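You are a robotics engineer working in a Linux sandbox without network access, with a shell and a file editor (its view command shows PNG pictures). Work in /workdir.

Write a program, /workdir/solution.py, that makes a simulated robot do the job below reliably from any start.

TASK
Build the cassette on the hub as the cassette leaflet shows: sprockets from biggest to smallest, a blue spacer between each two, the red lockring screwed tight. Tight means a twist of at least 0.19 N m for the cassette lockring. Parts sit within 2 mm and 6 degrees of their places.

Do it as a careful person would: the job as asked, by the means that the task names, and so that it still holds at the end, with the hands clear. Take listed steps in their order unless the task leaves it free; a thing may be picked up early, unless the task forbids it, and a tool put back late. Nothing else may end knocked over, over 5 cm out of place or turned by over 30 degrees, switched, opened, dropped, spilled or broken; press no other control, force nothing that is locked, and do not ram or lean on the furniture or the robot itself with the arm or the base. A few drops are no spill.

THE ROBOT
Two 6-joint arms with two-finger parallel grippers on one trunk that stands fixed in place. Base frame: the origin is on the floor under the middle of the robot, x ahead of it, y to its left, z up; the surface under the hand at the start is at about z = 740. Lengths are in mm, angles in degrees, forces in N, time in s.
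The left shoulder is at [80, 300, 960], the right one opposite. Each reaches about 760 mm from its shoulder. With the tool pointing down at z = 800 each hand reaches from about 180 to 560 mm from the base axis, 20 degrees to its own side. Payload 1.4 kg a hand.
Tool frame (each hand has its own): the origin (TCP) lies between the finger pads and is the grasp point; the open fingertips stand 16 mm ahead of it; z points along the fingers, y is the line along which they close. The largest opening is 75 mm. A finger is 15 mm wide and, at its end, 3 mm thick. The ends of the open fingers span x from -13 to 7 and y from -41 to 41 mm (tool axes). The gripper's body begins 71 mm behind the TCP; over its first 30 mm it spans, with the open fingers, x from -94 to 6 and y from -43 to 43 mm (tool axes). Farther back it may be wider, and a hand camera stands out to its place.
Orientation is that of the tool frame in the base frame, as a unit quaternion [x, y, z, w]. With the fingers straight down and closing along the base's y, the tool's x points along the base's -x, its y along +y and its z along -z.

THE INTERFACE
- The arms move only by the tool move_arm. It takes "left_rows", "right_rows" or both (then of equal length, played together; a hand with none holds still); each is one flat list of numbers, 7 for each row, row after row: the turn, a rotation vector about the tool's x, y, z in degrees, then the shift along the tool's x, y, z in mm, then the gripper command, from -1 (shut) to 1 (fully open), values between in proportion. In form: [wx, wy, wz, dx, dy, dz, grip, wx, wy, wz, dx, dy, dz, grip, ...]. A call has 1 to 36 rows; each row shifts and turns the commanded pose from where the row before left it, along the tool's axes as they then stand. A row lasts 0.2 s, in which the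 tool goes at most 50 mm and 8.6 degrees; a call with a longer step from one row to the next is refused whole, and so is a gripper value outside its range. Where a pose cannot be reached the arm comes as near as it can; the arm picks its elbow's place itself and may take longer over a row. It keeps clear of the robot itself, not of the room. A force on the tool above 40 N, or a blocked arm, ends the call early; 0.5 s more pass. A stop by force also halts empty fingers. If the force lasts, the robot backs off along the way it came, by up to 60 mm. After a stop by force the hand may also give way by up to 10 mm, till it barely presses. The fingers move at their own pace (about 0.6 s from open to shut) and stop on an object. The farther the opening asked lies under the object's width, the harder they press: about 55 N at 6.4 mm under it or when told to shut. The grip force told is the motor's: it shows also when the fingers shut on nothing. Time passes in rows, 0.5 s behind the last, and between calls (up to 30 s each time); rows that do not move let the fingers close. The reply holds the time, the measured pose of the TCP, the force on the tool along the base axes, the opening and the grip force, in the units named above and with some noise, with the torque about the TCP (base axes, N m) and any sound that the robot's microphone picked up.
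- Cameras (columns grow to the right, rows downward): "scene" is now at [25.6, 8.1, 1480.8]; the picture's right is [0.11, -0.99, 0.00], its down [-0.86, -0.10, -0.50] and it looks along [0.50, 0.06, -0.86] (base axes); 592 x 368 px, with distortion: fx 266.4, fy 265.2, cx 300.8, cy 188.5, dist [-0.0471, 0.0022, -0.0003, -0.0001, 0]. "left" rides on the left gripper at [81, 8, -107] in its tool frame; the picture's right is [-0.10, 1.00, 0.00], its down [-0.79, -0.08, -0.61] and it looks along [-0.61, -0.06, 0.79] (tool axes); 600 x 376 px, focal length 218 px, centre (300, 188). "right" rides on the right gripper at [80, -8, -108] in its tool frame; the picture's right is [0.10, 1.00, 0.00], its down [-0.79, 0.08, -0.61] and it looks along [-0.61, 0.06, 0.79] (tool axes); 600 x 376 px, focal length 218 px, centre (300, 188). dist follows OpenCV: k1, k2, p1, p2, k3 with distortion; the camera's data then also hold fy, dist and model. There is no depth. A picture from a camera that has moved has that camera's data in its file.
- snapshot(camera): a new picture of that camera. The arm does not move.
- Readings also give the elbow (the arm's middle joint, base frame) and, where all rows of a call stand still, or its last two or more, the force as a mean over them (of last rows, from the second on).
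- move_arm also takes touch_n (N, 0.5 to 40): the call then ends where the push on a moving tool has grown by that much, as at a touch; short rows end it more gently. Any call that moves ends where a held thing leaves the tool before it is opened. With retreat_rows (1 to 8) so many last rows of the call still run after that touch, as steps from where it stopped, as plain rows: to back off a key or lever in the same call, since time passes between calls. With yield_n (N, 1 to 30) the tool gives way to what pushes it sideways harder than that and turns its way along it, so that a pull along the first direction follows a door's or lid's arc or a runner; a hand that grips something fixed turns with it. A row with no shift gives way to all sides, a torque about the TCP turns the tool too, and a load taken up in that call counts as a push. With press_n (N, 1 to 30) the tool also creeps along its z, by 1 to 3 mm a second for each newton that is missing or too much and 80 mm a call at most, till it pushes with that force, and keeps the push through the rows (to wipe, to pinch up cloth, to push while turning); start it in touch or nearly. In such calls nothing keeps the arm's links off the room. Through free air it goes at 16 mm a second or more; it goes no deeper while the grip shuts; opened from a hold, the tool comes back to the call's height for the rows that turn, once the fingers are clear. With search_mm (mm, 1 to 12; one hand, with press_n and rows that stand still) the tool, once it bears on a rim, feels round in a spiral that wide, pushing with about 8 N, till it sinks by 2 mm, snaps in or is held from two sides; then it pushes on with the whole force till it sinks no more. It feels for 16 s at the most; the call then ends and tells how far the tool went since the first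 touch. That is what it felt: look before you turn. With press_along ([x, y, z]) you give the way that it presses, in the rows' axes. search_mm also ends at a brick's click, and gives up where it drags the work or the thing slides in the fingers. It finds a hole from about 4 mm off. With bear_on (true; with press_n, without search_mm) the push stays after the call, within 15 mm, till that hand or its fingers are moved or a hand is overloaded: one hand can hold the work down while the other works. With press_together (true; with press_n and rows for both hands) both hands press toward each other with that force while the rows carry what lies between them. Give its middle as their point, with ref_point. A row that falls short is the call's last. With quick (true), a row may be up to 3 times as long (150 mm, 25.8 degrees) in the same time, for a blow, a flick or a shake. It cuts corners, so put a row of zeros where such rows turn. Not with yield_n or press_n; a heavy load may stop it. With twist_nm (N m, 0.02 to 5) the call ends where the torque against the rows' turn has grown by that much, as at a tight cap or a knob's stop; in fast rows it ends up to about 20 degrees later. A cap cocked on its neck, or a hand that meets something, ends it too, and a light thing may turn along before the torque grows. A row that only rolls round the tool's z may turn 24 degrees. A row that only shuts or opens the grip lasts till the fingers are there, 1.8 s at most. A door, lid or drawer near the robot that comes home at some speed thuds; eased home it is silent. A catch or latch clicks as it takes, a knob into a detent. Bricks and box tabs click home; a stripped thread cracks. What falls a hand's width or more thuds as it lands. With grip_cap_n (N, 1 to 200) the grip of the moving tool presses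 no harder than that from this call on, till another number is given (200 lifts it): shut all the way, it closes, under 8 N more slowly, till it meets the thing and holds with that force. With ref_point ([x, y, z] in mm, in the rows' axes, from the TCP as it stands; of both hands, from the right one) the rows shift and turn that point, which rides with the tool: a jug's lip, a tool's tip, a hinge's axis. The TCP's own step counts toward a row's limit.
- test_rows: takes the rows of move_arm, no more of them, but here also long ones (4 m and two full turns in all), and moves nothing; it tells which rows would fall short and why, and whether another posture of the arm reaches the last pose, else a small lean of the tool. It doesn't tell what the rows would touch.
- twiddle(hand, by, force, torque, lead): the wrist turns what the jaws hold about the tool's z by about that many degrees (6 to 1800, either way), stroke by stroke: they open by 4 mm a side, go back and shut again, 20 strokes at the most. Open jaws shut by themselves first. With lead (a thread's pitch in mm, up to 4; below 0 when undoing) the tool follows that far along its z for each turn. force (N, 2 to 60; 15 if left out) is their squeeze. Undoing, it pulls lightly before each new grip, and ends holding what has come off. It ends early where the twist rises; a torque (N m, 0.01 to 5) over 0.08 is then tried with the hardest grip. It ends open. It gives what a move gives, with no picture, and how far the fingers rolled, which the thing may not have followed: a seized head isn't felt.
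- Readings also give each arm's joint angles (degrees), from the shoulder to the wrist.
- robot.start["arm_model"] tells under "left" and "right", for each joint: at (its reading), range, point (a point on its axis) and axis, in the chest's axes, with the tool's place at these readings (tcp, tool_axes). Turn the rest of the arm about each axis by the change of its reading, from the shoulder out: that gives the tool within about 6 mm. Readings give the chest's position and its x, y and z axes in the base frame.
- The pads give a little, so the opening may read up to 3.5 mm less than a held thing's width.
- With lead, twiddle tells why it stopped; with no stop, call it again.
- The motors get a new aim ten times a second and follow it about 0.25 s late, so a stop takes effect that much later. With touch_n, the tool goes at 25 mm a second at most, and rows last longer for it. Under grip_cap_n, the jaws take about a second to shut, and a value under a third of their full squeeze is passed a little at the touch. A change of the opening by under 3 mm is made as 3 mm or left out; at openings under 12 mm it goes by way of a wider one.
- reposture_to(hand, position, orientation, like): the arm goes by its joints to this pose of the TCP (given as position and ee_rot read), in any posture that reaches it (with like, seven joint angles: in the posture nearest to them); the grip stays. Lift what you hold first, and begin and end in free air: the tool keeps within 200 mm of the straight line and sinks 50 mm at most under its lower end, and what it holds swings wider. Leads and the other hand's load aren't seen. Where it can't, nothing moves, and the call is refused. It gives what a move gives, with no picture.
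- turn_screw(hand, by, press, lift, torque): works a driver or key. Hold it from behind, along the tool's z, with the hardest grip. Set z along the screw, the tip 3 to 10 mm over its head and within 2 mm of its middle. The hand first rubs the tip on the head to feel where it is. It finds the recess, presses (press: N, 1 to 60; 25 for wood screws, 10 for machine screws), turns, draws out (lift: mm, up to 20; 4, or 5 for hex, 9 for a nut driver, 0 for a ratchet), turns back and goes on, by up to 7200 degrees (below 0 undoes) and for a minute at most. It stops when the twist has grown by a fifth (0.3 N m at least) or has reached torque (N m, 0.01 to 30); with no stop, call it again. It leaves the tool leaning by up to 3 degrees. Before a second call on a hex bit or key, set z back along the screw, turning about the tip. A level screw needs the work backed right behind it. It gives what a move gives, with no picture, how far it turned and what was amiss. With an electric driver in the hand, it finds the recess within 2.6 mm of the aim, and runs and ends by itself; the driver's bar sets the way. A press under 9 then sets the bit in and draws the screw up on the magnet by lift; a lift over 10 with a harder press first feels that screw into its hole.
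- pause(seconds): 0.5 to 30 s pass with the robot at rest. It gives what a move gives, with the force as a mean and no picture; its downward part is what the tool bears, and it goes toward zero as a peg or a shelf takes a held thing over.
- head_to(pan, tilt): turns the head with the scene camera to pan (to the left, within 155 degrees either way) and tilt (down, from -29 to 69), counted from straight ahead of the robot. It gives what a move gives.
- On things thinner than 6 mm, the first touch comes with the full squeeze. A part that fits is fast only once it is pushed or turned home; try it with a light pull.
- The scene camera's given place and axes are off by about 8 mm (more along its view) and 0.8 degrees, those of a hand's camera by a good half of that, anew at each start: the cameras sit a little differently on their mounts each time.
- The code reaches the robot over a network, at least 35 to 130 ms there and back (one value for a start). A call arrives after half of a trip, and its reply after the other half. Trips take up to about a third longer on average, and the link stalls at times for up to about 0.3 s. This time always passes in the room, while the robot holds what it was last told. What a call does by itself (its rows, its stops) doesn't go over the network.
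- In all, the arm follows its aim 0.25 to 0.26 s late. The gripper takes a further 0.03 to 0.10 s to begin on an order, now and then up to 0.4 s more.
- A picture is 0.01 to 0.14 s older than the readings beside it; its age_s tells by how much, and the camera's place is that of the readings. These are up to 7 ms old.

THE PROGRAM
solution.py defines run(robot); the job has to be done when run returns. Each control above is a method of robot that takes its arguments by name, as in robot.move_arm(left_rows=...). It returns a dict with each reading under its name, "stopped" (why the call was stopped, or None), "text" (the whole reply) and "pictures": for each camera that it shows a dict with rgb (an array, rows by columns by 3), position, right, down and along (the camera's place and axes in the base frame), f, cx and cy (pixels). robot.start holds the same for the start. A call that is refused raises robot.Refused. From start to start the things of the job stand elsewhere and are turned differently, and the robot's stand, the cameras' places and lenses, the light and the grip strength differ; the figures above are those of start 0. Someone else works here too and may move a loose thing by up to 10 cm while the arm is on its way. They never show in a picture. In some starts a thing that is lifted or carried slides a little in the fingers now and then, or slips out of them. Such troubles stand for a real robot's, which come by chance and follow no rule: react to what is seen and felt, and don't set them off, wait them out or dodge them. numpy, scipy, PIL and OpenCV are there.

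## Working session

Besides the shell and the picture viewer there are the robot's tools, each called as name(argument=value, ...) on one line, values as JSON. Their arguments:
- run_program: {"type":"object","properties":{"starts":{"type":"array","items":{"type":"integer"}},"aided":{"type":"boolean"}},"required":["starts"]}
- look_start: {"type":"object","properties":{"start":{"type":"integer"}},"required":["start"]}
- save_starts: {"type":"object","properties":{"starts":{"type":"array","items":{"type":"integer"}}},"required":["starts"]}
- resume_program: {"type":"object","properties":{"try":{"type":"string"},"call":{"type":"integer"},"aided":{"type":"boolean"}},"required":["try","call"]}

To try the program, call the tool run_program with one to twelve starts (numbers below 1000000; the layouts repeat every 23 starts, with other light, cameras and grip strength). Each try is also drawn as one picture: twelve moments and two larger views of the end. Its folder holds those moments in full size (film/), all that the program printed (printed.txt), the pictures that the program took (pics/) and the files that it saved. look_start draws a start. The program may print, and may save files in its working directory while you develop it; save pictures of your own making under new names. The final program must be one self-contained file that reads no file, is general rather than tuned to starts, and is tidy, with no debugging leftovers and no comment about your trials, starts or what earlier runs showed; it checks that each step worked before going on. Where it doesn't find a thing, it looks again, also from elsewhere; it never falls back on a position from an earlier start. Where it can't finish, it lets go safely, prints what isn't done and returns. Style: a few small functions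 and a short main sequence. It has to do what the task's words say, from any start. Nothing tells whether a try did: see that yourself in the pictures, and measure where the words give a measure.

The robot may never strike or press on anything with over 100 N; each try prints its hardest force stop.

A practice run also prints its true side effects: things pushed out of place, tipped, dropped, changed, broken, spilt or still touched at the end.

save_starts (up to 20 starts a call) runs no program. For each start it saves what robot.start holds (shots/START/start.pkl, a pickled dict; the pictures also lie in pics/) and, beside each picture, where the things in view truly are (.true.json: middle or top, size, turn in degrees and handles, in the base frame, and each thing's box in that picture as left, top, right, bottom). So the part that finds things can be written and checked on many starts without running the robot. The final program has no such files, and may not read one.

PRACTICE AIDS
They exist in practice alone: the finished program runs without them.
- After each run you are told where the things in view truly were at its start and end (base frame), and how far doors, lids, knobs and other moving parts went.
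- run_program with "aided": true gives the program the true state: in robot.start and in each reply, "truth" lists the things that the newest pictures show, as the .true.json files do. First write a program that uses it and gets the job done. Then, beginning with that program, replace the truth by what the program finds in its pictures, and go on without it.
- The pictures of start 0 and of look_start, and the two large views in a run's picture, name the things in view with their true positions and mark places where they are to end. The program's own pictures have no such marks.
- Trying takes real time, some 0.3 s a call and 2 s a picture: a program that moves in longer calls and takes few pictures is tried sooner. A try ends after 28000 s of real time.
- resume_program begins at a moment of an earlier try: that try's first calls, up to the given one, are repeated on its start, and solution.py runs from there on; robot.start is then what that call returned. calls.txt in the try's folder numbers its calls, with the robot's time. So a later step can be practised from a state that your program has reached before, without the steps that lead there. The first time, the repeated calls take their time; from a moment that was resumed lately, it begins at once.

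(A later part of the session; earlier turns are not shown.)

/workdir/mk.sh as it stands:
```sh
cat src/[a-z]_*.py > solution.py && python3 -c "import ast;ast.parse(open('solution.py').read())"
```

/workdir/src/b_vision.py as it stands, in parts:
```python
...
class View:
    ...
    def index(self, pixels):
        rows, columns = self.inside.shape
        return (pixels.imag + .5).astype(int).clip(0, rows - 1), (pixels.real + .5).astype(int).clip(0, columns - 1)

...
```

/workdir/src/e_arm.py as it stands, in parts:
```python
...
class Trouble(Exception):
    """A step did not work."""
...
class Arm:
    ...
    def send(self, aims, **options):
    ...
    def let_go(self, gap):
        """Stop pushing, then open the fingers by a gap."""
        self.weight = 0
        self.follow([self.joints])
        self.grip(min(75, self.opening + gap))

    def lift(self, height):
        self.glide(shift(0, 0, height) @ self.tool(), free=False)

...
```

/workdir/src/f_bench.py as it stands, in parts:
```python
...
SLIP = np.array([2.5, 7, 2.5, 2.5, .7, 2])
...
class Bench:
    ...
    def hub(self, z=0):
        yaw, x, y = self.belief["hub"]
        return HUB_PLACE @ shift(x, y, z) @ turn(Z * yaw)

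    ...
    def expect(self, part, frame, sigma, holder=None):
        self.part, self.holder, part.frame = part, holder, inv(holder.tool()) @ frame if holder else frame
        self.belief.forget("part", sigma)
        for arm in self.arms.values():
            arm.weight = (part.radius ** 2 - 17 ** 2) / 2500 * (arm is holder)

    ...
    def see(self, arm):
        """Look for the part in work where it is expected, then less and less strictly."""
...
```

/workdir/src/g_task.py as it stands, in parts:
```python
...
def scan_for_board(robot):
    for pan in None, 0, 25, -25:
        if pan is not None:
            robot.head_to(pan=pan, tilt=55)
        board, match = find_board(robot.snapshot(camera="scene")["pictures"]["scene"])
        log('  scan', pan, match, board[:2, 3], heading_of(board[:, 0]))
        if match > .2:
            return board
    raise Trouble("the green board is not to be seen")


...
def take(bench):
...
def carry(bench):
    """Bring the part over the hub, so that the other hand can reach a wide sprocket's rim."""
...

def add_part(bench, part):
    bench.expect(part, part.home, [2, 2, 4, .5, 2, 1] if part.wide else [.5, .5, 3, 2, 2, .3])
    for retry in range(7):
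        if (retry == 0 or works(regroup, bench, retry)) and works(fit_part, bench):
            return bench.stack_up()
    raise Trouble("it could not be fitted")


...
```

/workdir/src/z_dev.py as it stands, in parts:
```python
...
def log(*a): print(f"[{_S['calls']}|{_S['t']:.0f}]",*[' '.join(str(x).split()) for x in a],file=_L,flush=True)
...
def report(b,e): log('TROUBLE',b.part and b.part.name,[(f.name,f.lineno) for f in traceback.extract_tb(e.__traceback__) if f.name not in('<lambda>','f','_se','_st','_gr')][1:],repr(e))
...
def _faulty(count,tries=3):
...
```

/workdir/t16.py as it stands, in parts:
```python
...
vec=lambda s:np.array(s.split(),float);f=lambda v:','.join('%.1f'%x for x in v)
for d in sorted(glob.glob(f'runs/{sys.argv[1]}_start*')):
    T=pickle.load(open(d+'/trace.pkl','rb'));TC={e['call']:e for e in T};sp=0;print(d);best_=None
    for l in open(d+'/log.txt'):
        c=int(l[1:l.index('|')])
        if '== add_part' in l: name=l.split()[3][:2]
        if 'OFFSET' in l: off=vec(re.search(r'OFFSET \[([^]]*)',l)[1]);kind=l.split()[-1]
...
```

run_program(starts=[92,94,96,98,99,101,103,104,105,106], aided=true)

```text
start 92: the program ran to its end; ended at 1035 s after 361 calls; force stops 0; side effects: none; picture: runs/034_start92/film.png
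truly, at the start (base frame, mm): twenty-eight tooth sprocket middle [548.0, 152.0, 811.0], turned -85.0 degrees; cassette spacer middle [494.0, -98.0, 763.0], turned -85.0 degrees; twenty-five tooth sprocket middle [527.0, 400.0, 805.0], turned -85.0 degrees; cassette spacer middle [500.0, -173.0, 763.0], turned -85.0 degrees; twenty-three tooth sprocket middle [588.0, -305.0, 801.0], turned -85.0 degrees; cassette spacer middle [506.0, -247.0, 763.0], turned -85.0 degrees; twenty-one tooth sprocket middle [567.0, -65.0, 797.0], turned -85.0 degrees; cassette spacer middle [513.0, -322.0, 763.0], turned -85.0 degrees; nineteen tooth sprocket middle [537.0, 278.0, 793.0], turned -85.0 degrees; cassette spacer middle [419.0, -104.0, 763.0], turned -85.0 degrees; seventeen tooth sprocket middle [577.0, -182.0, 789.0], turned -85.0 degrees; cassette spacer middle [425.0, -179.0, 763.0], turned -85.0 degrees; fifteen tooth sprocket middle [420.0, 316.0, 763.0], turned 20.0 degrees; cassette spacer middle [432.0, -254.0, 763.0], turned -85.0 degrees; fourteen tooth sprocket middle [412.0, 408.0, 763.0], turned 13.0 degrees; cassette spacer middle [438.0, -328.0, 763.0], turned -85.0 degrees
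truly, at the end (base frame, mm): twenty-eight tooth sprocket middle [548.0, 152.0, 811.0], turned -85.0 degrees; cassette spacer middle [498.0, -94.0, 764.0], turned -78.0 degrees; twenty-five tooth sprocket middle [420.0, 80.0, 799.0], turned -135.0 degrees; cassette spacer middle [500.0, -173.0, 763.0], turned -85.0 degrees; twenty-three tooth sprocket middle [588.0, -305.0, 801.0], turned -85.0 degrees; cassette spacer middle [506.0, -247.0, 763.0], turned -85.0 degrees; twenty-one tooth sprocket middle [432.0, 28.0, 850.0], turned 115.0 degrees; cassette spacer middle [513.0, -322.0, 763.0], turned -85.0 degrees; nineteen tooth sprocket middle [451.0, 96.0, 786.0], turned 14.0 degrees; cassette spacer middle [419.0, -104.0, 763.0], turned -85.0 degrees; seventeen tooth sprocket middle [433.0, 28.0, 852.0], turned 75.0 degrees; cassette spacer middle [425.0, -179.0, 763.0], turned -85.0 degrees; fifteen tooth sprocket middle [420.0, 316.0, 763.0], turned 20.0 degrees; cassette spacer middle [432.0, -254.0, 763.0], turned -85.0 degrees; fourteen tooth sprocket middle [412.0, 408.0, 763.0], turned 13.0 degrees; cassette spacer middle [438.0, -328.0, 763.0], turned -85.0 degrees
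25-tooth sprocket: injected
25-tooth sprocket: it is nowhere to be seen
25-tooth sprocket: skip
25-tooth sprocket: skip
25-tooth sprocket: skip
25-tooth sprocket: skip
25-tooth sprocket: skip
25-tooth sprocket: it could not be fitted
21-tooth sprocket: injected
19-tooth sprocket: injected
19-tooth sprocket: it is nowhere to be seen
19-tooth sprocket: skip
19-tooth sprocket: skip
19-tooth sprocket: skip
19-tooth sprocket: skip
19-tooth sprocket: skip
19-tooth sprocket: it could not be fitted
17-tooth sprocket: injected
17-tooth sprocket: it doesn't go onto the hub
The cassette is built and its lockring is tight.

start 94: the program ran to its end; ended at 839 s after 433 calls; force stops 0; side effects: none; picture: runs/034_start94/film.png
truly, at the start (base frame, mm): twenty-eight tooth sprocket middle [588.0, 34.0, 811.0], turned -97.0 degrees; cassette spacer middle [483.0, -200.0, 763.0], turned -97.0 degrees; twenty-five tooth sprocket middle [618.0, 280.0, 805.0], turned -97.0 degrees; cassette spacer middle [474.0, -275.0, 763.0], turned -97.0 degrees; twenty-three tooth sprocket middle [533.0, -422.0, 801.0], turned -97.0 degrees; cassette spacer middle [465.0, -349.0, 763.0], turned -97.0 degrees; twenty-one tooth sprocket middle [562.0, -183.0, 797.0], turned -97.0 degrees; cassette spacer middle [456.0, -423.0, 763.0], turned -97.0 degrees; nineteen tooth sprocket middle [604.0, 159.0, 793.0], turned -97.0 degrees; cassette spacer middle [409.0, -191.0, 763.0], turned -97.0 degrees; seventeen tooth sprocket middle [548.0, -300.0, 789.0], turned -97.0 degrees; cassette spacer middle [400.0, -266.0, 763.0], turned -97.0 degrees; fifteen tooth sprocket middle [496.0, 220.0, 763.0], turned 8.0 degrees; cassette spacer middle [391.0, -340.0, 763.0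], turned -97.0 degrees; fourteen tooth sprocket middle [507.0, 311.0, 763.0], turned 1.0 degrees; cassette spacer middle [382.0, -414.0, 763.0], turned -97.0 degrees
truly, at the end (base frame, mm): twenty-eight tooth sprocket middle [588.0, 34.0, 811.0], turned -97.0 degrees; cassette spacer middle [483.0, -200.0, 763.0], turned -97.0 degrees; twenty-five tooth sprocket middle [618.0, 280.0, 805.0], turned -97.0 degrees; cassette spacer middle [474.0, -275.0, 763.0], turned -97.0 degrees; twenty-three tooth sprocket middle [533.0, -422.0, 801.0], turned -97.0 degrees; cassette spacer middle [465.0, -349.0, 763.0], turned -97.0 degrees; twenty-one tooth sprocket middle [562.0, -183.0, 797.0], turned -97.0 degrees; cassette spacer middle [452.0, -66.0, 883.0], turned -80.0 degrees; nineteen tooth sprocket middle [604.0, 159.0, 793.0], turned -97.0 degrees; cassette spacer middle [449.0, -65.0, 850.0], turned -130.0 degrees; seventeen tooth sprocket middle [548.0, -300.0, 789.0], turned -97.0 degrees; cassette spacer middle [400.0, -266.0, 763.0], turned -97.0 degrees; fifteen tooth sprocket middle [496.0, 220.0, 763.0], turned 8.0 degrees; cassette spacer middle [391.0, -340.0, 763.0], turned -97.0 degrees; fourteen tooth sprocket middle [450.0, -64.0, 853.0], turned -15.0 degrees; cassette spacer middle [382.0, -414.0, 763.0], turned -97.0 degrees
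spacer 1: injected
14-tooth sprocket: injected
14-tooth sprocket: it doesn't go onto the hub
spacer 8: injected
spacer 8: it is nowhere to be seen
spacer 8: skip
spacer 8: skip
spacer 8: skip
spacer 8: skip
spacer 8: skip
spacer 8: it could not be fitted
lockring: injected
lockring: no hand reaches it
lockring: no hand reaches it
lockring: no hand reaches it
lockring: no hand reaches it
lockring: no hand reaches it
lockring: no hand reaches it
lockring: it could not be fitted
The cassette is built and its lockring is tight.

start 96: the program ran to its end; ended at 690 s after 362 calls; force stops 0; side effects: none; picture: runs/034_start96/film.png
truly, at the start (base frame, mm): twenty-eight tooth sprocket middle [558.0, 98.0, 811.0], turned -92.0 degrees; cassette spacer middle [473.0, -144.0, 763.0], turned -92.0 degrees; twenty-five tooth sprocket middle [566.0, 346.0, 805.0], turned -92.0 degrees; cassette spacer middle [471.0, -219.0, 763.0], turned -92.0 degrees; twenty-three tooth sprocket middle [542.0, -361.0, 801.0], turned -92.0 degrees; cassette spacer middle [468.0, -294.0, 763.0], turned -92.0 degrees; twenty-one tooth sprocket middle [550.0, -120.0, 797.0], turned -92.0 degrees; cassette spacer middle [465.0, -369.0, 763.0], turned -92.0 degrees; nineteen tooth sprocket middle [562.0, 224.0, 793.0], turned -92.0 degrees; cassette spacer middle [398.0, -141.0, 763.0], turned -92.0 degrees; seventeen tooth sprocket middle [546.0, -238.0, 789.0], turned -92.0 degrees; cassette spacer middle [396.0, -216.0, 763.0], turned -92.0 degrees; fifteen tooth sprocket middle [450.0, 276.0, 763.0], turned 13.0 degrees; cassette spacer middle [393.0, -291.0, 763.0], turned -92.0 degrees; fourteen tooth sprocket middle [453.0, 368.0, 763.0], turned 6.0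 degrees; cassette spacer middle [390.0, -366.0, 763.0], turned -92.0 degrees
truly, at the end (base frame, mm): twenty-eight tooth sprocket middle [558.0, 98.0, 811.0], turned -92.0 degrees; twenty-five tooth sprocket middle [566.0, 346.0, 805.0], turned -92.0 degrees; cassette spacer middle [471.0, -219.0, 763.0], turned -92.0 degrees; twenty-three tooth sprocket middle [542.0, -361.0, 801.0], turned -92.0 degrees; cassette spacer middle [468.0, -294.0, 763.0], turned -92.0 degrees; twenty-one tooth sprocket middle [550.0, -120.0, 797.0], turned -92.0 degrees; cassette spacer middle [465.0, -369.0, 763.0], turned -92.0 degrees; nineteen tooth sprocket middle [562.0, 224.0, 793.0], turned -92.0 degrees; cassette spacer middle [398.0, -141.0, 763.0], turned -92.0 degrees; seventeen tooth sprocket middle [428.0, -12.0, 852.0], turned 28.0 degrees; cassette spacer middle [396.0, -216.0, 763.0], turned -92.0 degrees; fifteen tooth sprocket middle [428.0, -12.0, 854.0], turned 28.0 degrees; cassette spacer middle [393.0, -291.0, 763.0], turned -92.0 degrees; fourteen tooth sprocket middle [428.0, -12.0, 856.0], turned -10.0 degrees; cassette spacer middle [390.0, -366.0, 763.0], turned -92.0 degrees; thirteen tooth sprocket middle [447.0, 186.0, 763.0], turned -1.0 degrees
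spacer 5: injected
17-tooth sprocket: injected
17-tooth sprocket: it doesn't go onto the hub
15-tooth sprocket: injected
14-tooth sprocket: injected
The cassette is built and its lockring is tight.

start 98: the program ran to its end; ended at 880 s after 297 calls; force stops 0; side effects: none; picture: runs/034_start98/film.png
truly, at the start (base frame, mm): twenty-eight tooth sprocket middle [554.0, 53.0, 811.0], turned -96.0 degrees; cassette spacer middle [452.0, -182.0, 763.0], turned -96.0 degrees; twenty-five tooth sprocket middle [582.0, 299.0, 805.0], turned -96.0 degrees; cassette spacer middle [443.0, -256.0, 763.0], turned -96.0 degrees; twenty-three tooth sprocket middle [503.0, -403.0, 801.0], turned -96.0 degrees; cassette spacer middle [435.0, -331.0, 763.0], turned -96.0 degrees; twenty-one tooth sprocket middle [530.0, -164.0, 797.0], turned -96.0 degrees; cassette spacer middle [427.0, -405.0, 763.0], turned -96.0 degrees; nineteen tooth sprocket middle [568.0, 178.0, 793.0], turned -96.0 degrees; cassette spacer middle [377.0, -173.0, 763.0], turned -96.0 degrees; seventeen tooth sprocket middle [517.0, -281.0, 789.0], turned -96.0 degrees; cassette spacer middle [369.0, -248.0, 763.0], turned -96.0 degrees; fifteen tooth sprocket middle [460.0, 239.0, 763.0], turned 9.0 degrees; cassette spacer middle [360.0, -323.0, 763.0], turned -96.0 degrees; fourteen tooth sprocket middle [470.0, 330.0, 763.0], turned 2.0 degrees; cassette spacer middle [352.0, -397.0, 763.0], turned -96.0 degrees
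truly, at the end (base frame, mm): twenty-eight tooth sprocket middle [556.0, 53.0, 811.0], turned -112.0 degrees; cassette spacer middle [452.0, -182.0, 763.0], turned -96.0 degrees; twenty-five tooth sprocket middle [582.0, 299.0, 805.0], turned -96.0 degrees; cassette spacer middle [443.0, -256.0, 763.0], turned -96.0 degrees; twenty-three tooth sprocket middle [509.0, -319.0, 799.0], turned 117.0 degrees; cassette spacer middle [435.0, -331.0, 763.0], turned -96.0 degrees; twenty-one tooth sprocket middle [530.0, -164.0, 797.0], turned -96.0 degrees; cassette spacer middle [427.0, -405.0, 763.0], turned -96.0 degrees; nineteen tooth sprocket middle [417.0, -47.0, 853.0], turned 24.0 degrees; cassette spacer middle [377.0, -174.0, 763.0], turned -96.0 degrees; seventeen tooth sprocket middle [518.0, -281.0, 789.0], turned -112.0 degrees; fifteen tooth sprocket middle [460.0, 238.0, 763.0], turned 9.0 degrees; cassette spacer middle [361.0, -323.0, 763.0], turned -96.0 degrees; fourteen tooth sprocket middle [471.0, 330.0, 763.0], turned 2.0 degrees; cassette spacer middle [352.0, -397.0, 763.0], turned -96.0 degrees; thirteen tooth sprocket middle [451.0, 150.0, 763.0], turned -8.0 degrees
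spacer 2: injected
23-tooth sprocket: injected
23-tooth sprocket: it is nowhere to be seen
23-tooth sprocket: skip
23-tooth sprocket: skip
23-tooth sprocket: skip
23-tooth sprocket: skip
23-tooth sprocket: skip
23-tooth sprocket: it could not be fitted
19-tooth sprocket: injected
17-tooth sprocket: the right hand is held up
17-tooth sprocket: it is nowhere to be seen
17-tooth sprocket: skip
17-tooth sprocket: skip
17-tooth sprocket: skip
17-tooth sprocket: skip
17-tooth sprocket: skip
17-tooth sprocket: it could not be fitted
The cassette is built and its lockring is tight.

start 99: the program ran to its end; ended at 1298 s after 513 calls; force stops 0; side effects: none; picture: runs/034_start99/film.png
truly, at the start (base frame, mm): twenty-eight tooth sprocket middle [603.0, 51.0, 811.0], turned -85.0 degrees; cassette spacer middle [550.0, -199.0, 763.0], turned -85.0 degrees; twenty-five tooth sprocket middle [580.0, 298.0, 805.0], turned -85.0 degrees; cassette spacer middle [557.0, -274.0, 763.0], turned -85.0 degrees; twenty-three tooth sprocket middle [646.0, -406.0, 801.0], turned -85.0 degrees; cassette spacer middle [564.0, -349.0, 763.0], turned -85.0 degrees; twenty-one tooth sprocket middle [623.0, -166.0, 797.0], turned -85.0 degrees; cassette spacer middle [571.0, -423.0, 763.0], turned -85.0 degrees; nineteen tooth sprocket middle [591.0, 177.0, 793.0], turned -85.0 degrees; cassette spacer middle [476.0, -206.0, 763.0], turned -85.0 degrees; seventeen tooth sprocket middle [634.0, -283.0, 789.0], turned -85.0 degrees; cassette spacer middle [482.0, -281.0, 763.0], turned -85.0 degrees; fifteen tooth sprocket middle [474.0, 214.0, 763.0], turned 20.0 degrees; cassette spacer middle [489.0, -356.0, 763.0], turned -85.0 degrees; fourteen tooth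 sprocket middle [465.0, 306.0, 763.0], turned 13.0 degrees; cassette spacer middle [496.0, -430.0, 763.0], turned -85.0 degrees
truly, at the end (base frame, mm): twenty-eight tooth sprocket middle [603.0, 51.0, 811.0], turned -85.0 degrees; cassette spacer middle [550.0, -199.0, 763.0], turned -85.0 degrees; twenty-five tooth sprocket middle [592.0, -71.0, 753.0], turned 167.0 degrees; cassette spacer middle [557.0, -274.0, 763.0], turned -85.0 degrees; twenty-three tooth sprocket middle [499.0, -15.0, 776.0], turned -116.0 degrees; cassette spacer middle [564.0, -349.0, 763.0], turned -85.0 degrees; twenty-one tooth sprocket middle [623.0, -166.0, 797.0], turned -85.0 degrees; cassette spacer middle [571.0, -423.0, 763.0], turned -85.0 degrees; nineteen tooth sprocket middle [591.0, 177.0, 793.0], turned -85.0 degrees; cassette spacer middle [475.0, -206.0, 763.0], turned -85.0 degrees; seventeen tooth sprocket middle [634.0, -283.0, 789.0], turned -85.0 degrees; cassette spacer middle [482.0, -281.0, 763.0], turned -85.0 degrees; fifteen tooth sprocket middle [474.0, 214.0, 763.0], turned 20.0 degrees; cassette spacer middle [489.0, -356.0, 763.0], turned -85.0 degrees; fourteen tooth sprocket middle [465.0, 306.0, 763.0], turned 13.0 degrees; cassette spacer middle [488.0, -74.0, 850.0], turned -58.0 degrees
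25-tooth sprocket: injected
25-tooth sprocket: the left hand is held up
25-tooth sprocket: no hand reaches it
25-tooth sprocket: no hand reaches it
25-tooth sprocket: no hand reaches it
25-tooth sprocket: no hand reaches it
25-tooth sprocket: no hand reaches it
25-tooth sprocket: it could not be fitted
23-tooth sprocket: injected
23-tooth sprocket: the left hand has no free way
23-tooth sprocket: the left hand has no free way
23-tooth sprocket: the left hand has no free way
23-tooth sprocket: the left hand has no free way
23-tooth sprocket: the left hand has no free way
23-tooth sprocket: the left hand has no free way
23-tooth sprocket: it could not be fitted
spacer 4: injected
spacer 4: no hand reaches it
spacer 4: the fingers missed it
lockring: injected
The cassette is built and its lockring is tight.

start 101: the program ran to its end; ended at 784 s after 334 calls; force stops 0; side effects: none; picture: runs/034_start101/film.png
truly, at the start (base frame, mm): twenty-eight tooth sprocket middle [585.0, 165.0, 811.0], turned -87.0 degrees; cassette spacer middle [523.0, -83.0, 763.0], turned -87.0 degrees; cassette spacer middle [527.0, -158.0, 763.0], turned -87.0 degrees; twenty-three tooth sprocket middle [611.0, -293.0, 801.0], turned -87.0 degrees; cassette spacer middle [531.0, -233.0, 763.0], turned -87.0 degrees; twenty-one tooth sprocket middle [597.0, -52.0, 797.0], turned -87.0 degrees; cassette spacer middle [536.0, -308.0, 763.0], turned -87.0 degrees; nineteen tooth sprocket middle [578.0, 291.0, 793.0], turned -87.0 degrees; cassette spacer middle [448.0, -88.0, 763.0], turned -87.0 degrees; seventeen tooth sprocket middle [604.0, -170.0, 789.0], turned -87.0 degrees; cassette spacer middle [452.0, -162.0, 763.0], turned -87.0 degrees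; fifteen tooth sprocket middle [462.0, 333.0, 763.0], turned 18.0 degrees; cassette spacer middle [457.0, -237.0, 763.0], turned -87.0 degrees; fourteen tooth sprocket middle [457.0, 424.0, 763.0], turned 11.0 degrees; cassette spacer middle [461.0, -312.0, 763.0], turned -87.0 degrees; thirteen tooth sprocket middle [467.0, 243.0, 763.0], turned 4.0 degrees
truly, at the end (base frame, mm): twenty-eight tooth sprocket middle [585.0, 165.0, 811.0], turned -87.0 degrees; cassette spacer middle [523.0, -83.0, 763.0], turned -88.0 degrees; twenty-five tooth sprocket middle [571.0, 413.0, 805.0], turned -87.0 degrees; cassette spacer middle [466.0, 44.0, 852.0], turned -47.0 degrees; twenty-three tooth sprocket middle [466.0, 44.0, 850.0], turned -127.0 degrees; cassette spacer middle [531.0, -233.0, 763.0], turned -87.0 degrees; twenty-one tooth sprocket middle [597.0, -52.0, 797.0], turned -87.0 degrees; cassette spacer middle [536.0, -308.0, 763.0], turned -87.0 degrees; nineteen tooth sprocket middle [578.0, 291.0, 793.0], turned -87.0 degrees; cassette spacer middle [448.0, -88.0, 763.0], turned -87.0 degrees; seventeen tooth sprocket middle [604.0, -170.0, 789.0], turned -87.0 degrees; cassette spacer middle [452.0, -162.0, 763.0], turned -87.0 degrees; fifteen tooth sprocket middle [462.0, 333.0, 763.0], turned 18.0 degrees; cassette spacer middle [457.0, -237.0, 763.0], turned -87.0 degrees; fourteen tooth sprocket middle [183.0, 263.0, 771.0], turned -34.0 degrees; cassette spacer middle [461.0, -312.0, 763.0], turned -87.0 degrees
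23-tooth sprocket: injected
spacer 6: injected
14-tooth sprocket: injected
14-tooth sprocket: it is nowhere to be seen
14-tooth sprocket: skip
14-tooth sprocket: skip
14-tooth sprocket: skip
14-tooth sprocket: skip
14-tooth sprocket: skip
14-tooth sprocket: it could not be fitted
lockring: injected
The cassette is built and its lockring is tight.

start 103: the program ran to its end; ended at 881 s after 390 calls; force stops 0; side effects: none; picture: runs/034_start103/film.png
truly, at the start (base frame, mm): twenty-eight tooth sprocket middle [592.0, 181.0, 811.0], turned -90.0 degrees; cassette spacer middle [518.0, -64.0, 763.0], turned -90.0 degrees; cassette spacer middle [518.0, -139.0, 763.0], turned -90.0 degrees; twenty-three tooth sprocket middle [595.0, -278.0, 801.0], turned -90.0 degrees; cassette spacer middle [519.0, -214.0, 763.0], turned -90.0 degrees; twenty-one tooth sprocket middle [593.0, -37.0, 797.0], turned -90.0 degrees; cassette spacer middle [519.0, -289.0, 763.0], turned -90.0 degrees; nineteen tooth sprocket middle [591.0, 307.0, 793.0], turned -90.0 degrees; cassette spacer middle [443.0, -64.0, 763.0], turned -90.0 degrees; seventeen tooth sprocket middle [594.0, -155.0, 789.0], turned -90.0 degrees; cassette spacer middle [443.0, -139.0, 763.0], turned -90.0 degrees; fifteen tooth sprocket middle [477.0, 355.0, 763.0], turned 15.0 degrees; cassette spacer middle [444.0, -214.0, 763.0], turned -90.0 degrees; fourteen tooth sprocket middle [476.0, 447.0, 763.0], turned 8.0 degrees; cassette spacer middle [444.0, -289.0, 763.0], turned -90.0 degrees; thirteen tooth sprocket middle [477.0, 265.0, 763.0], turned 1.0 degrees
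truly, at the end (base frame, mm): twenty-eight tooth sprocket middle [466.0, 66.0, 850.0], turned -170.0 degrees; cassette spacer middle [518.0, -64.0, 763.0], turned -90.0 degrees; twenty-five tooth sprocket middle [590.0, 429.0, 805.0], turned -90.0 degrees; cassette spacer middle [518.0, -139.0, 763.0], turned -90.0 degrees; twenty-three tooth sprocket middle [595.0, -278.0, 801.0], turned -90.0 degrees; cassette spacer middle [519.0, -214.0, 763.0], turned -90.0 degrees; twenty-one tooth sprocket middle [593.0, -37.0, 797.0], turned -90.0 degrees; cassette spacer middle [519.0, -289.0, 763.0], turned -90.0 degrees; nineteen tooth sprocket middle [467.0, 66.0, 852.0], turned -9.0 degrees; cassette spacer middle [443.0, -64.0, 763.0], turned -90.0 degrees; seventeen tooth sprocket middle [594.0, -155.0, 789.0], turned -90.0 degrees; cassette spacer middle [443.0, -139.0, 763.0], turned -90.0 degrees; fifteen tooth sprocket middle [478.0, 354.0, 763.0], turned 14.0 degrees; cassette spacer middle [444.0, -214.0, 763.0], turned -90.0 degrees; fourteen tooth sprocket middle [467.0, 66.0, 854.0], turned -131.0 degrees; cassette spacer middle [444.0, -289.0, 763.0], turned -90.0 degrees
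28-tooth sprocket: injected
28-tooth sprocket: the left arm's move ended early (stopped in row 6 (left hand): the held thing left the tool; the commanded pose is now the measured one)
28-tooth sprocket: the left arm's move ended early (stopped in row 1 (left hand): the held thing left the tool; the commanded pose is now the measured one)
19-tooth sprocket: injected
14-tooth sprocket: injected
13-tooth sprocket: injected
13-tooth sprocket: it is nowhere to be seen
13-tooth sprocket: skip
13-tooth sprocket: skip
13-tooth sprocket: skip
13-tooth sprocket: skip
13-tooth sprocket: skip
13-tooth sprocket: it could not be fitted
The cassette is built and its lockring is tight.

start 104: the program ran to its end; ended at 911 s after 394 calls; force stops 0; side effects: none; picture: runs/034_start104/film.png
truly, at the start (base frame, mm): twenty-eight tooth sprocket middle [584.0, 121.0, 811.0], turned -92.0 degrees; cassette spacer middle [500.0, -121.0, 763.0], turned -92.0 degrees; twenty-five tooth sprocket middle [591.0, 369.0, 805.0], turned -92.0 degrees; cassette spacer middle [498.0, -196.0, 763.0], turned -92.0 degrees; twenty-three tooth sprocket middle [570.0, -338.0, 801.0], turned -92.0 degrees; cassette spacer middle [496.0, -271.0, 763.0], turned -92.0 degrees; twenty-one tooth sprocket middle [577.0, -97.0, 797.0], turned -92.0 degrees; cassette spacer middle [494.0, -346.0, 763.0], turned -92.0 degrees; nineteen tooth sprocket middle [587.0, 247.0, 793.0], turned -92.0 degrees; cassette spacer middle [425.0, -119.0, 763.0], turned -92.0 degrees; seventeen tooth sprocket middle [574.0, -215.0, 789.0], turned -92.0 degrees; cassette spacer middle [423.0, -194.0, 763.0], turned -92.0 degrees; fifteen tooth sprocket middle [475.0, 298.0, 763.0], turned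 13.0 degrees; cassette spacer middle [421.0, -269.0, 763.0], turned -92.0 degrees; fourteen tooth sprocket middle [478.0, 390.0, 763.0], turned 6.0 degrees; cassette spacer middle [419.0, -344.0, 763.0], turned -92.0 degrees
truly, at the end (base frame, mm): twenty-eight tooth sprocket middle [454.0, 10.0, 850.0], turned -13.0 degrees; cassette spacer middle [500.0, -121.0, 763.0], turned -92.0 degrees; twenty-five tooth sprocket middle [454.0, 10.0, 852.0], turned -91.0 degrees; cassette spacer middle [498.0, -196.0, 763.0], turned -92.0 degrees; twenty-three tooth sprocket middle [454.0, 11.0, 854.0], turned 109.0 degrees; cassette spacer middle [496.0, -271.0, 763.0], turned -92.0 degrees; twenty-one tooth sprocket middle [577.0, -97.0, 797.0], turned -92.0 degrees; cassette spacer middle [493.0, -346.0, 763.0], turned -92.0 degrees; nineteen tooth sprocket middle [587.0, 247.0, 793.0], turned -92.0 degrees; cassette spacer middle [425.0, -119.0, 763.0], turned -92.0 degrees; seventeen tooth sprocket middle [573.0, -215.0, 789.0], turned -92.0 degrees; cassette spacer middle [423.0, -194.0, 763.0], turned -92.0 degrees; fifteen tooth sprocket middle [475.0, 298.0, 763.0], turned 13.0 degrees; cassette spacer middle [421.0, -269.0, 763.0], turned -92.0 degrees; fourteen tooth sprocket middle [478.0, 390.0, 763.0], turned 6.0 degrees; cassette spacer middle [419.0, -344.0, 763.0], turned -92.0 degrees
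28-tooth sprocket: injected
25-tooth sprocket: injected
23-tooth sprocket: injected
13-tooth sprocket: injected
13-tooth sprocket: no hand reaches it
13-tooth sprocket: no hand reaches it
13-tooth sprocket: no hand reaches it
13-tooth sprocket: no hand reaches it
13-tooth sprocket: the fingers missed it
13-tooth sprocket: no hand reaches there
13-tooth sprocket: it could not be fitted
The cassette is built and its lockring is tight.

start 105: the program ran to its end; ended at 1014 s after 400 calls; force stops 0; side effects: none; picture: runs/034_start105/film.png
truly, at the start (base frame, mm): twenty-eight tooth sprocket middle [523.0, 201.0, 811.0], turned -83.0 degrees; cassette spacer middle [476.0, -51.0, 763.0], turned -83.0 degrees; twenty-five tooth sprocket middle [493.0, 447.0, 805.0], turned -83.0 degrees; cassette spacer middle [485.0, -126.0, 763.0], turned -83.0 degrees; twenty-three tooth sprocket middle [577.0, -255.0, 801.0], turned -83.0 degrees; cassette spacer middle [494.0, -200.0, 763.0], turned -83.0 degrees; twenty-one tooth sprocket middle [548.0, -16.0, 797.0], turned -83.0 degrees; cassette spacer middle [503.0, -275.0, 763.0], turned -83.0 degrees; nineteen tooth sprocket middle [508.0, 326.0, 793.0], turned -83.0 degrees; cassette spacer middle [402.0, -60.0, 763.0], turned -83.0 degrees; seventeen tooth sprocket middle [562.0, -133.0, 789.0], turned -83.0 degrees; cassette spacer middle [410.0, -135.0, 763.0], turned -83.0 degrees; fifteen tooth sprocket middle [389.0, 360.0, 763.0], turned 22.0 degrees; cassette spacer middle [419.0, -209.0, 763.0], turned -83.0 degrees; fourteen tooth sprocket middle [378.0, 451.0, 763.0], turned 15.0 degrees; cassette spacer middle [428.0, -283.0, 763.0], turned -83.0 degrees
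truly, at the end (base frame, mm): twenty-eight tooth sprocket middle [523.0, 201.0, 811.0], turned -83.0 degrees; cassette spacer middle [475.0, -51.0, 763.0], turned -84.0 degrees; twenty-five tooth sprocket middle [493.0, 447.0, 805.0], turned -83.0 degrees; cassette spacer middle [485.0, -125.0, 763.0], turned -83.0 degrees; twenty-three tooth sprocket middle [502.0, 72.0, 764.0], turned 102.0 degrees; cassette spacer middle [494.0, -200.0, 763.0], turned -83.0 degrees; twenty-one tooth sprocket middle [411.0, 73.0, 853.0], turned -43.0 degrees; cassette spacer middle [503.0, -274.0, 763.0], turned -83.0 degrees; nineteen tooth sprocket middle [508.0, 326.0, 793.0], turned -83.0 degrees; seventeen tooth sprocket middle [411.0, 73.0, 855.0], turned 37.0 degrees; cassette spacer middle [411.0, -134.0, 763.0], turned -83.0 degrees; fifteen tooth sprocket middle [389.0, 360.0, 763.0], turned 22.0 degrees; cassette spacer middle [420.0, -209.0, 763.0], turned -83.0 degrees; fourteen tooth sprocket middle [378.0, 452.0, 763.0], turned 15.0 degrees; cassette spacer middle [429.0, -283.0, 763.0], turned -83.0 degrees; thirteen tooth sprocket middle [400.0, 271.0, 763.0], turned 8.0 degrees
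spacer 1: injected
23-tooth sprocket: injected
23-tooth sprocket: no hand reaches there
23-tooth sprocket: it is nowhere to be seen
23-tooth sprocket: skip
23-tooth sprocket: skip
23-tooth sprocket: skip
23-tooth sprocket: skip
23-tooth sprocket: it could not be fitted
21-tooth sprocket: it is stuck
21-tooth sprocket: injected
17-tooth sprocket: injected
The cassette is built and its lockring is tight.

start 106: the program ran to its end; ended at 795 s after 361 calls; force stops 0; side effects: none; picture: runs/034_start106/film.png
truly, at the start (base frame, mm): twenty-eight tooth sprocket middle [570.0, 111.0, 811.0], turned -95.0 degrees; cassette spacer middle [474.0, -126.0, 763.0], turned -95.0 degrees; twenty-five tooth sprocket middle [590.0, 358.0, 805.0], turned -95.0 degrees; cassette spacer middle [467.0, -201.0, 763.0], turned -95.0 degrees; twenty-three tooth sprocket middle [531.0, -346.0, 801.0], turned -95.0 degrees; cassette spacer middle [461.0, -276.0, 763.0], turned -95.0 degrees; twenty-one tooth sprocket middle [551.0, -106.0, 797.0], turned -95.0 degrees; cassette spacer middle [455.0, -350.0, 763.0], turned -95.0 degrees; nineteen tooth sprocket middle [580.0, 237.0, 793.0], turned -95.0 degrees; cassette spacer middle [399.0, -120.0, 763.0], turned -95.0 degrees; seventeen tooth sprocket middle [542.0, -224.0, 789.0], turned -95.0 degrees; cassette spacer middle [393.0, -195.0, 763.0], turned -95.0 degrees; fifteen tooth sprocket middle [471.0, 294.0, 763.0], turned 10.0 degrees; cassette spacer middle [386.0, -269.0, 763.0], turned -95.0 degrees; fourteen tooth sprocket middle [478.0, 386.0, 763.0], turned 3.0 degrees; cassette spacer middle [380.0, -344.0, 763.0], turned -95.0 degrees
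truly, at the end (base frame, mm): twenty-eight tooth sprocket middle [434.0, 8.0, 850.0], turned -95.0 degrees; cassette spacer middle [434.0, 8.0, 852.0], turned -167.0 degrees; twenty-five tooth sprocket middle [590.0, 358.0, 805.0], turned -95.0 degrees; cassette spacer middle [467.0, -201.0, 763.0], turned -95.0 degrees; twenty-three tooth sprocket middle [531.0, -346.0, 801.0], turned -95.0 degrees; cassette spacer middle [461.0, -276.0, 763.0], turned -95.0 degrees; twenty-one tooth sprocket middle [603.0, 7.0, 751.0], turned 49.0 degrees; cassette spacer middle [455.0, -350.0, 763.0], turned -95.0 degrees; nineteen tooth sprocket middle [580.0, 237.0, 793.0], turned -95.0 degrees; cassette spacer middle [399.0, -120.0, 763.0], turned -95.0 degrees; seventeen tooth sprocket middle [542.0, -224.0, 789.0], turned -95.0 degrees; cassette spacer middle [393.0, -195.0, 763.0], turned -95.0 degrees; fifteen tooth sprocket middle [471.0, 294.0, 763.0], turned 10.0 degrees; cassette spacer middle [386.0, -269.0, 763.0], turned -95.0 degrees; fourteen tooth sprocket middle [478.0, 386.0, 763.0], turned 3.0 degrees; cassette spacer middle [380.0, -344.0, 763.0], turned -95.0 degrees
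28-tooth sprocket: injected
21-tooth sprocket: injected
21-tooth sprocket: no hand reaches it
21-tooth sprocket: no hand reaches it
21-tooth sprocket: no hand reaches it
21-tooth sprocket: no hand reaches it
21-tooth sprocket: no hand reaches it
21-tooth sprocket: no hand reaches it
21-tooth sprocket: it could not be fitted
spacer 5: injected
lockring: injected
The cassette is built and its lockring is tight.
```

```bash
cd /workdir; cat > dl.py <<'E'
# dl.py RUN : outcome of injected drops
import sys,glob,re
for d in sorted(glob.glob(f'runs/{sys.argv[1]}_start*'),key=lambda d:int(d.split('start')[1])):
    o=[]
    for l in open(d+'/log.txt'):
        c=l[1:l.index('|')];w=l.split('] ',1)[1].strip()
        if '== add_part' in l: n=l.split('add_part ')[1].strip();o.append([d.split('start')[1],c,n[:2] if 'tooth' in n else n[0]+n[-1]])
        elif w.startswith(('INJECT','LIES')):
            w=re.sub(r'\.\d*|array|[(),]|NJECT|IES','',w).replace('[ ','[')
            if w not in o[-1]: o[-1].append(w)
        elif w.startswith('FOUND') and not o[-1][-1].startswith(('F','no')): o[-1].append('F'+w[7:10])
        elif 'TROUBLE' in l and 'skip' not in l and 'injected' not in l:
            t=l.split('Trouble(')[-1][1:-3].replace('it ','').replace('the ','').replace('is ','')[:22]
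            if t not in o[-1]: o[-1].append(t)
    for x in o: print(*x)
E
python3 dl.py 034
```

```text
92 13 25 I [-110 -60 931] L [-112 -68 804] -132 65 F.37 nowhere to be seen could not be fitted
92 85 21 I [-114 -144 931] L [-105 -116 851] 116 0 F.70
92 129 19 I [-135 -83 928] L [-80 -50 786] 11 54 F.32 nowhere to be seen could not be fitted
92 197 17 I [-105 -193 916] L [-27 -178 765] 64 17 F.68 doesn't go onto hub L [-106 -117 886] 77 4 F.61
94 13 s1 I [-149 -221 875 ] L [-148 -223 764] -100 22 F.62
94 82 14 I [-118 263 810] L [-111 264 769] 1 0 F.65 doesn't go onto hub L [-125 -116 892] -7 4 F.67
94 223 s8 I [-125 -116 936 ] L [-121 -119 887] -75 29 F.00 nowhere to be seen could not be fitted
94 288 lg I [-126 -109 949] L F.64 no hand reaches it could not be fitted
96 13 s5 I [-127 -115 937] L [-133 -120 886] -53 29 [-85 -323 766] -92 0 [-86 -398 766] -92 0 [-87 -474 766] -92 0 [-160 -247 765] -92 0 [-160 -323 765] -92 0 [-161 -398 765] -92 0 [-162 -473 765] -92 0 F.49
96 84 17 I [-143 -134 928 ] L [-93 -183 773] 47 156 F.74 doesn't go onto hub L [-134 -117 881] 28 172 F.75
96 230 15 I [-125 -74 930] L [-123 -26 774] -12 175 F.72
96 298 14 I [-126 -42 907] L [-131 -47 775] -41 8 F.72
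98 13 s2 I [-152 -313 818] L F.58
98 76 23 I [-28 -389 897] L [-7 -378 802] 134 72 F.19 nowhere to be seen could not be fitted
98 145 19 I [-51 43 899 ] L [-58 57 766] 50 171 F.78
98 227 17 right hand held up L [-5 -339 794] -112 88 F.35 nowhere to be seen could not be fitted
99 13 25 I [-136 -134 941] left hand held up L [-2 -120 754] 167 180 F.80 no hand reaches it L [-6 -117 754] 167 180 F.80 L [-5 -117 754] 167 180 F.80 L [-5 -118 754] 167 180 F.79 could not be fitted
99 146 23 I [-157 -125 924 ] L [-109 -111 889] 19 0 F.80 left hand has no free  L [-109 -111 890] 19 0 F.79 L [-108 -111 890] 19 0 F.80 could not be fitted
99 294 s4 I [-134 -179 912] L [-57 -241 764] -85 0 [-57 -316 764] -85 0 [-57 -392 764] -85 0 [-57 -466 764] -85 0 [-133 -241 764] -85 0 [-133 -316 764] -85 0 [-133 -392 764] -85 0 [-119 -196 754] -1 180 F.47 no hand reaches it L [-57 -241 764] -85 0 [-57 -316 764] -85 0 [-57 -392 764] -85 0 [-57 -466 764] -85 0 [-133 -241 764] -85 0 [-133 -317 764] -85 0 [-132 -392 764] -85 0 [-118 -196 754] -1 180 F.52 fingers missed it L [-57 -241 764] -85 0 [-57 -316 764] -85 0 [-57 -392 764] -85 0 [-57 -466 764] -85 0 [-133 -241 764] -85 0 [-132 -317 764] -85 0 [-132 -392 763] -85 0 [-122 -197 754] 0 180 F.53
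99 435 lg I [-131 -108 929] L F.53
101 13 23 I [-108 -170 929] L [-100 -197 774] -77 175 F.80
101 101 s6 I [-103 -223 901] L [-104 -231 765] -96 22 F.47
101 189 14 I [-127 -109 933] L [-405 128 773] -34 90 F.34 nowhere to be seen could not be fitted
101 259 lg I [-126 -91 953] L F.63
103 13 28 I [-72 -50 984] L [-59 -94 767] -117 12 F.77 left arm's move ended  L [-55 -89 775] -117 2 F.78 L [-48 -97 772] -138 16 F.73
103 176 19 I [-14 109 885]
103 244 14 I [-124 105 878] L [-133 114 766] -17 18 F.59
103 327 13 I [-128 -108 942] L nowhere to be seen could not be fitted
104 13 28 I [-103 -72 965] L [-43 -20 778] 17 179 F.77
104 90 25 I [-125 -76 926] L [-127 -121 860] -91 0 F.45
104 134 23 I [-114 -146 928] L [-130 -121 896] 129 5 F.68
104 204 13 I [-125 -108 937] L F.65 no hand reaches it fingers missed it F.68 no hand reaches there could not be fitted
105 13 s1 I [-125 -122 952] L [-81 -257 763] -83 0 [-83 -333 763] -83 0 [-84 -407 763] -83 0 [-85 -483 763] -83 0 [-132 -133 886] -63 49 [-158 -331 763] -83 0 [-159 -406 763] -83 0 [-160 -480 763] -83 0 F.00
105 87 23 I [-88 -211 931] L [-106 -208 772] 134 5 F.80 no hand reaches there L [-101 -140 823] 94 87 F.15 nowhere to be seen could not be fitted
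105 203 21 stuck L [-5 -235 801] 27 92 F.46 I [-76 -158 979] L [-63 -216 773] -52 169 F.76
105 352 17 I [-12 -322 868]
106 13 28 I [-14 -12 927]
106 74 21 I [-81 -167 977] L [46 -98 756] 49 167 F.76 no hand reaches it L [46 -98 755] 49 167 F.76 L [47 -98 756] 49 167 F.75 L [47 -98 755] 49 167 F.74 could not be fitted
106 222 s5 I [-84 -224 868 ] L [-81 -226 764] -99 24 F.61
106 291 lg I [-128 -113 936] L F.68
```

```bash
cd /workdir && for d in runs/0[0-3]*_start*; do [ -f $d/log.txt ] && awk -v d=${d#runs/} '/== /{p=$0} /plan/{pl=$0} /held thing left/&&/!!/{split($0,a,"stopped in"); print d, $1, substr(a[2],1,22), substr(p,index(p,"==")+3,22), substr(pl,index(pl,"plan"),34)}' $d/log.txt; done | cut -c1-140; for r in 020 021 022 023 024 025 026 027 028 029 030 031; do echo $r $(ls -d runs/${r}_* | sed 's/.*start//'); done
```

```text
010_start0 [125|258]  row 21 (right hand):  put_on 
010_start7 [142|275]  row 15 (right hand):  put_on 
013_start2 [28|59]  row 14 (left hand): t put_on 
013_start4 [126|228]  row 10 (left hand): t screw_on 
013_start7 [115|220]  row 24 (right hand):  put_on 
014_start2 [23|49]  row 9 (left hand): th take_standing 28-tooth 
014_start4 [99|188]  row 8 (left hand): th screw_on 
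014_start6 [246|417]  row 17 (left hand): t screw_on 
014_start7 [93|189]  row 7 (right hand): t take_standing 23-tooth 
015_start6 [273|446]  row 2 (left hand): th  
018_start0 [23|47]  row 7 (left hand): th take 28-tooth sprocket plan left -3.6638414589587427 [-27
020_start13 [100|162]  row 23 (left hand): t hand_over 25-tooth spr plan left [-35.4 -10. ] [ 38. 44.9
021_start13 [106|162]  row 4 (left hand): th  
022_start1 [242|382]  row 8 (right hand): t hand_over 21-tooth spr plan right [-34.6 15. ] [ 21.4 51.
022_start1 [298|468]  row 9 (left hand): th hand_over 19-tooth spr plan left [-27. -15.] [ -5. 45.5 1
022_start13 [99|168]  row 13 (left hand): t hand_over 25-tooth spr plan [-16.8 16.6 90.4 42.5 -31.5 6
022_start2 [367|576]  row 10 (left hand): t hand_over 19-tooth spr plan left [-27.5 -10. ] [-14.6 54.
022_start2 [405|642]  row 13 (right hand):  hand_over 17-tooth spr plan right [-27.5 10. ] [ -0.5 52.
022_start4 [238|394]  row 10 (left hand): t hand_over 21-tooth spr plan left [-27. -15.] [-53.1 69.9 
022_start8 [263|449]  row 13 (right hand):  hand_over 21-tooth spr plan right [-34.6 15. ] [ 23.3 53.
024_start13 [509|1806]  row 11 (right hand):  carry 23-tooth sprocke plan right [-25.6 10. ] depth 14.8
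024_start2 [446|1000]  row 13 (right hand):  carry 21-tooth sprocke plan right [-33.5 20. ] depth 16.5
024_start3 [463|1237]  row 7 (right hand): t carry 23-tooth sprocke plan right [-30. 0.] depth 12.0 [ 
024_start4 [135|269]  row 7 (left hand): th carry 25-tooth sprocke plan left [-19.7 -10. ] depth 15.2
024_start4 [391|716]  row 4 (right hand): t regroup 21-tooth sproc plan right [-20. 0.] depth 0.9 [ 2
026_start4 [137|270]  row 2 (left hand): th carry 25-tooth sprocke 
027_start4 [151|280]  row 1 (left hand): th  
029_start24 [908|1397]  row 4 (right hand): t screw_tight lockring plan right [-20. 0.] depth 3.0 [39
029_start32 [1101|1798]  row 3 (left hand): th screw_tight lockring plan left [-40. 0.] depth 5.5 [-25
029_start32 [1135|1876]  row 4 (left hand): th screw_tight lockring plan left [-40. 0.] depth 5.5 [-25
030_start46 [154|220]  row 1 (right hand): t put_on spacer 2 plan right [-25. 0.] depth 5.5 [ 1
032_start16 [25|62]  row 26 (left hand): t carry 28-tooth sprocke plan left [-32. -3.] depth 13.2 [-
032_start69 [103|180]  row 29 (left hand): t carry 25-tooth sprocke plan left [-37.8 6. ] depth 14.0 [
032_start78 [28|64]  row 11 (left hand): t pinch 28-tooth sprocke plan right [ 14.6 56.2 83.1 -49.3 
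034_start103 [66|151]  row 6 (left hand): th carry 28-tooth sprocke plan left [-35. 0.] depth 12.0 [-2
034_start103 [104|238]  row 1 (left hand): th carry 28-tooth sprocke plan left [-20. 0.] depth 12.0 [-1
020 0 13 2 7
021 13
022 0 1 10 13 2 3 4 5 6 7 8 9
023 9
024 0 1 10 13 2 3 4 5 6 7 8 9
025 4
026 4
027 4
028 4
029 23 24 25 26 27 28 29 30 31 32 33 36
030 46 48 49 52 55 59
031 46 48 49 52 55
```

```bash
cd /workdir
cat > src/z_modes.py <<'E'
def _hold(depth):
    def f(b):
        w=b.waiting;b.waiting=[w[0],w[2]]+[w[1]]+w[3:]
        for p in w[0],w[2]:
            p.depth=depth;b.expect(p,p.home,[2,2,4,.5,2,1]);log('== add_part',p.name)
            try:
                take(b);carry(b);a=b.holder
                for force in 22,22,16,12,9,7,5,4,3,2,1:
                    a.send([a.command]*15,grip_cap_n=force);log('  HOLD',force,a.opening,a.reply[a.hand+'_gripper_force'])
                    if force>8: b.see(a)
            except Trouble as e: report(b,e)
            b.holder.let_go(20);b.holder.lift(30);b.expect(p,b.hub(887),SLIP);b.waiting.pop(0)
    return f
_MODES={'all':_hold(12)}
E
sh mk.sh
```

```text
(no output)
```

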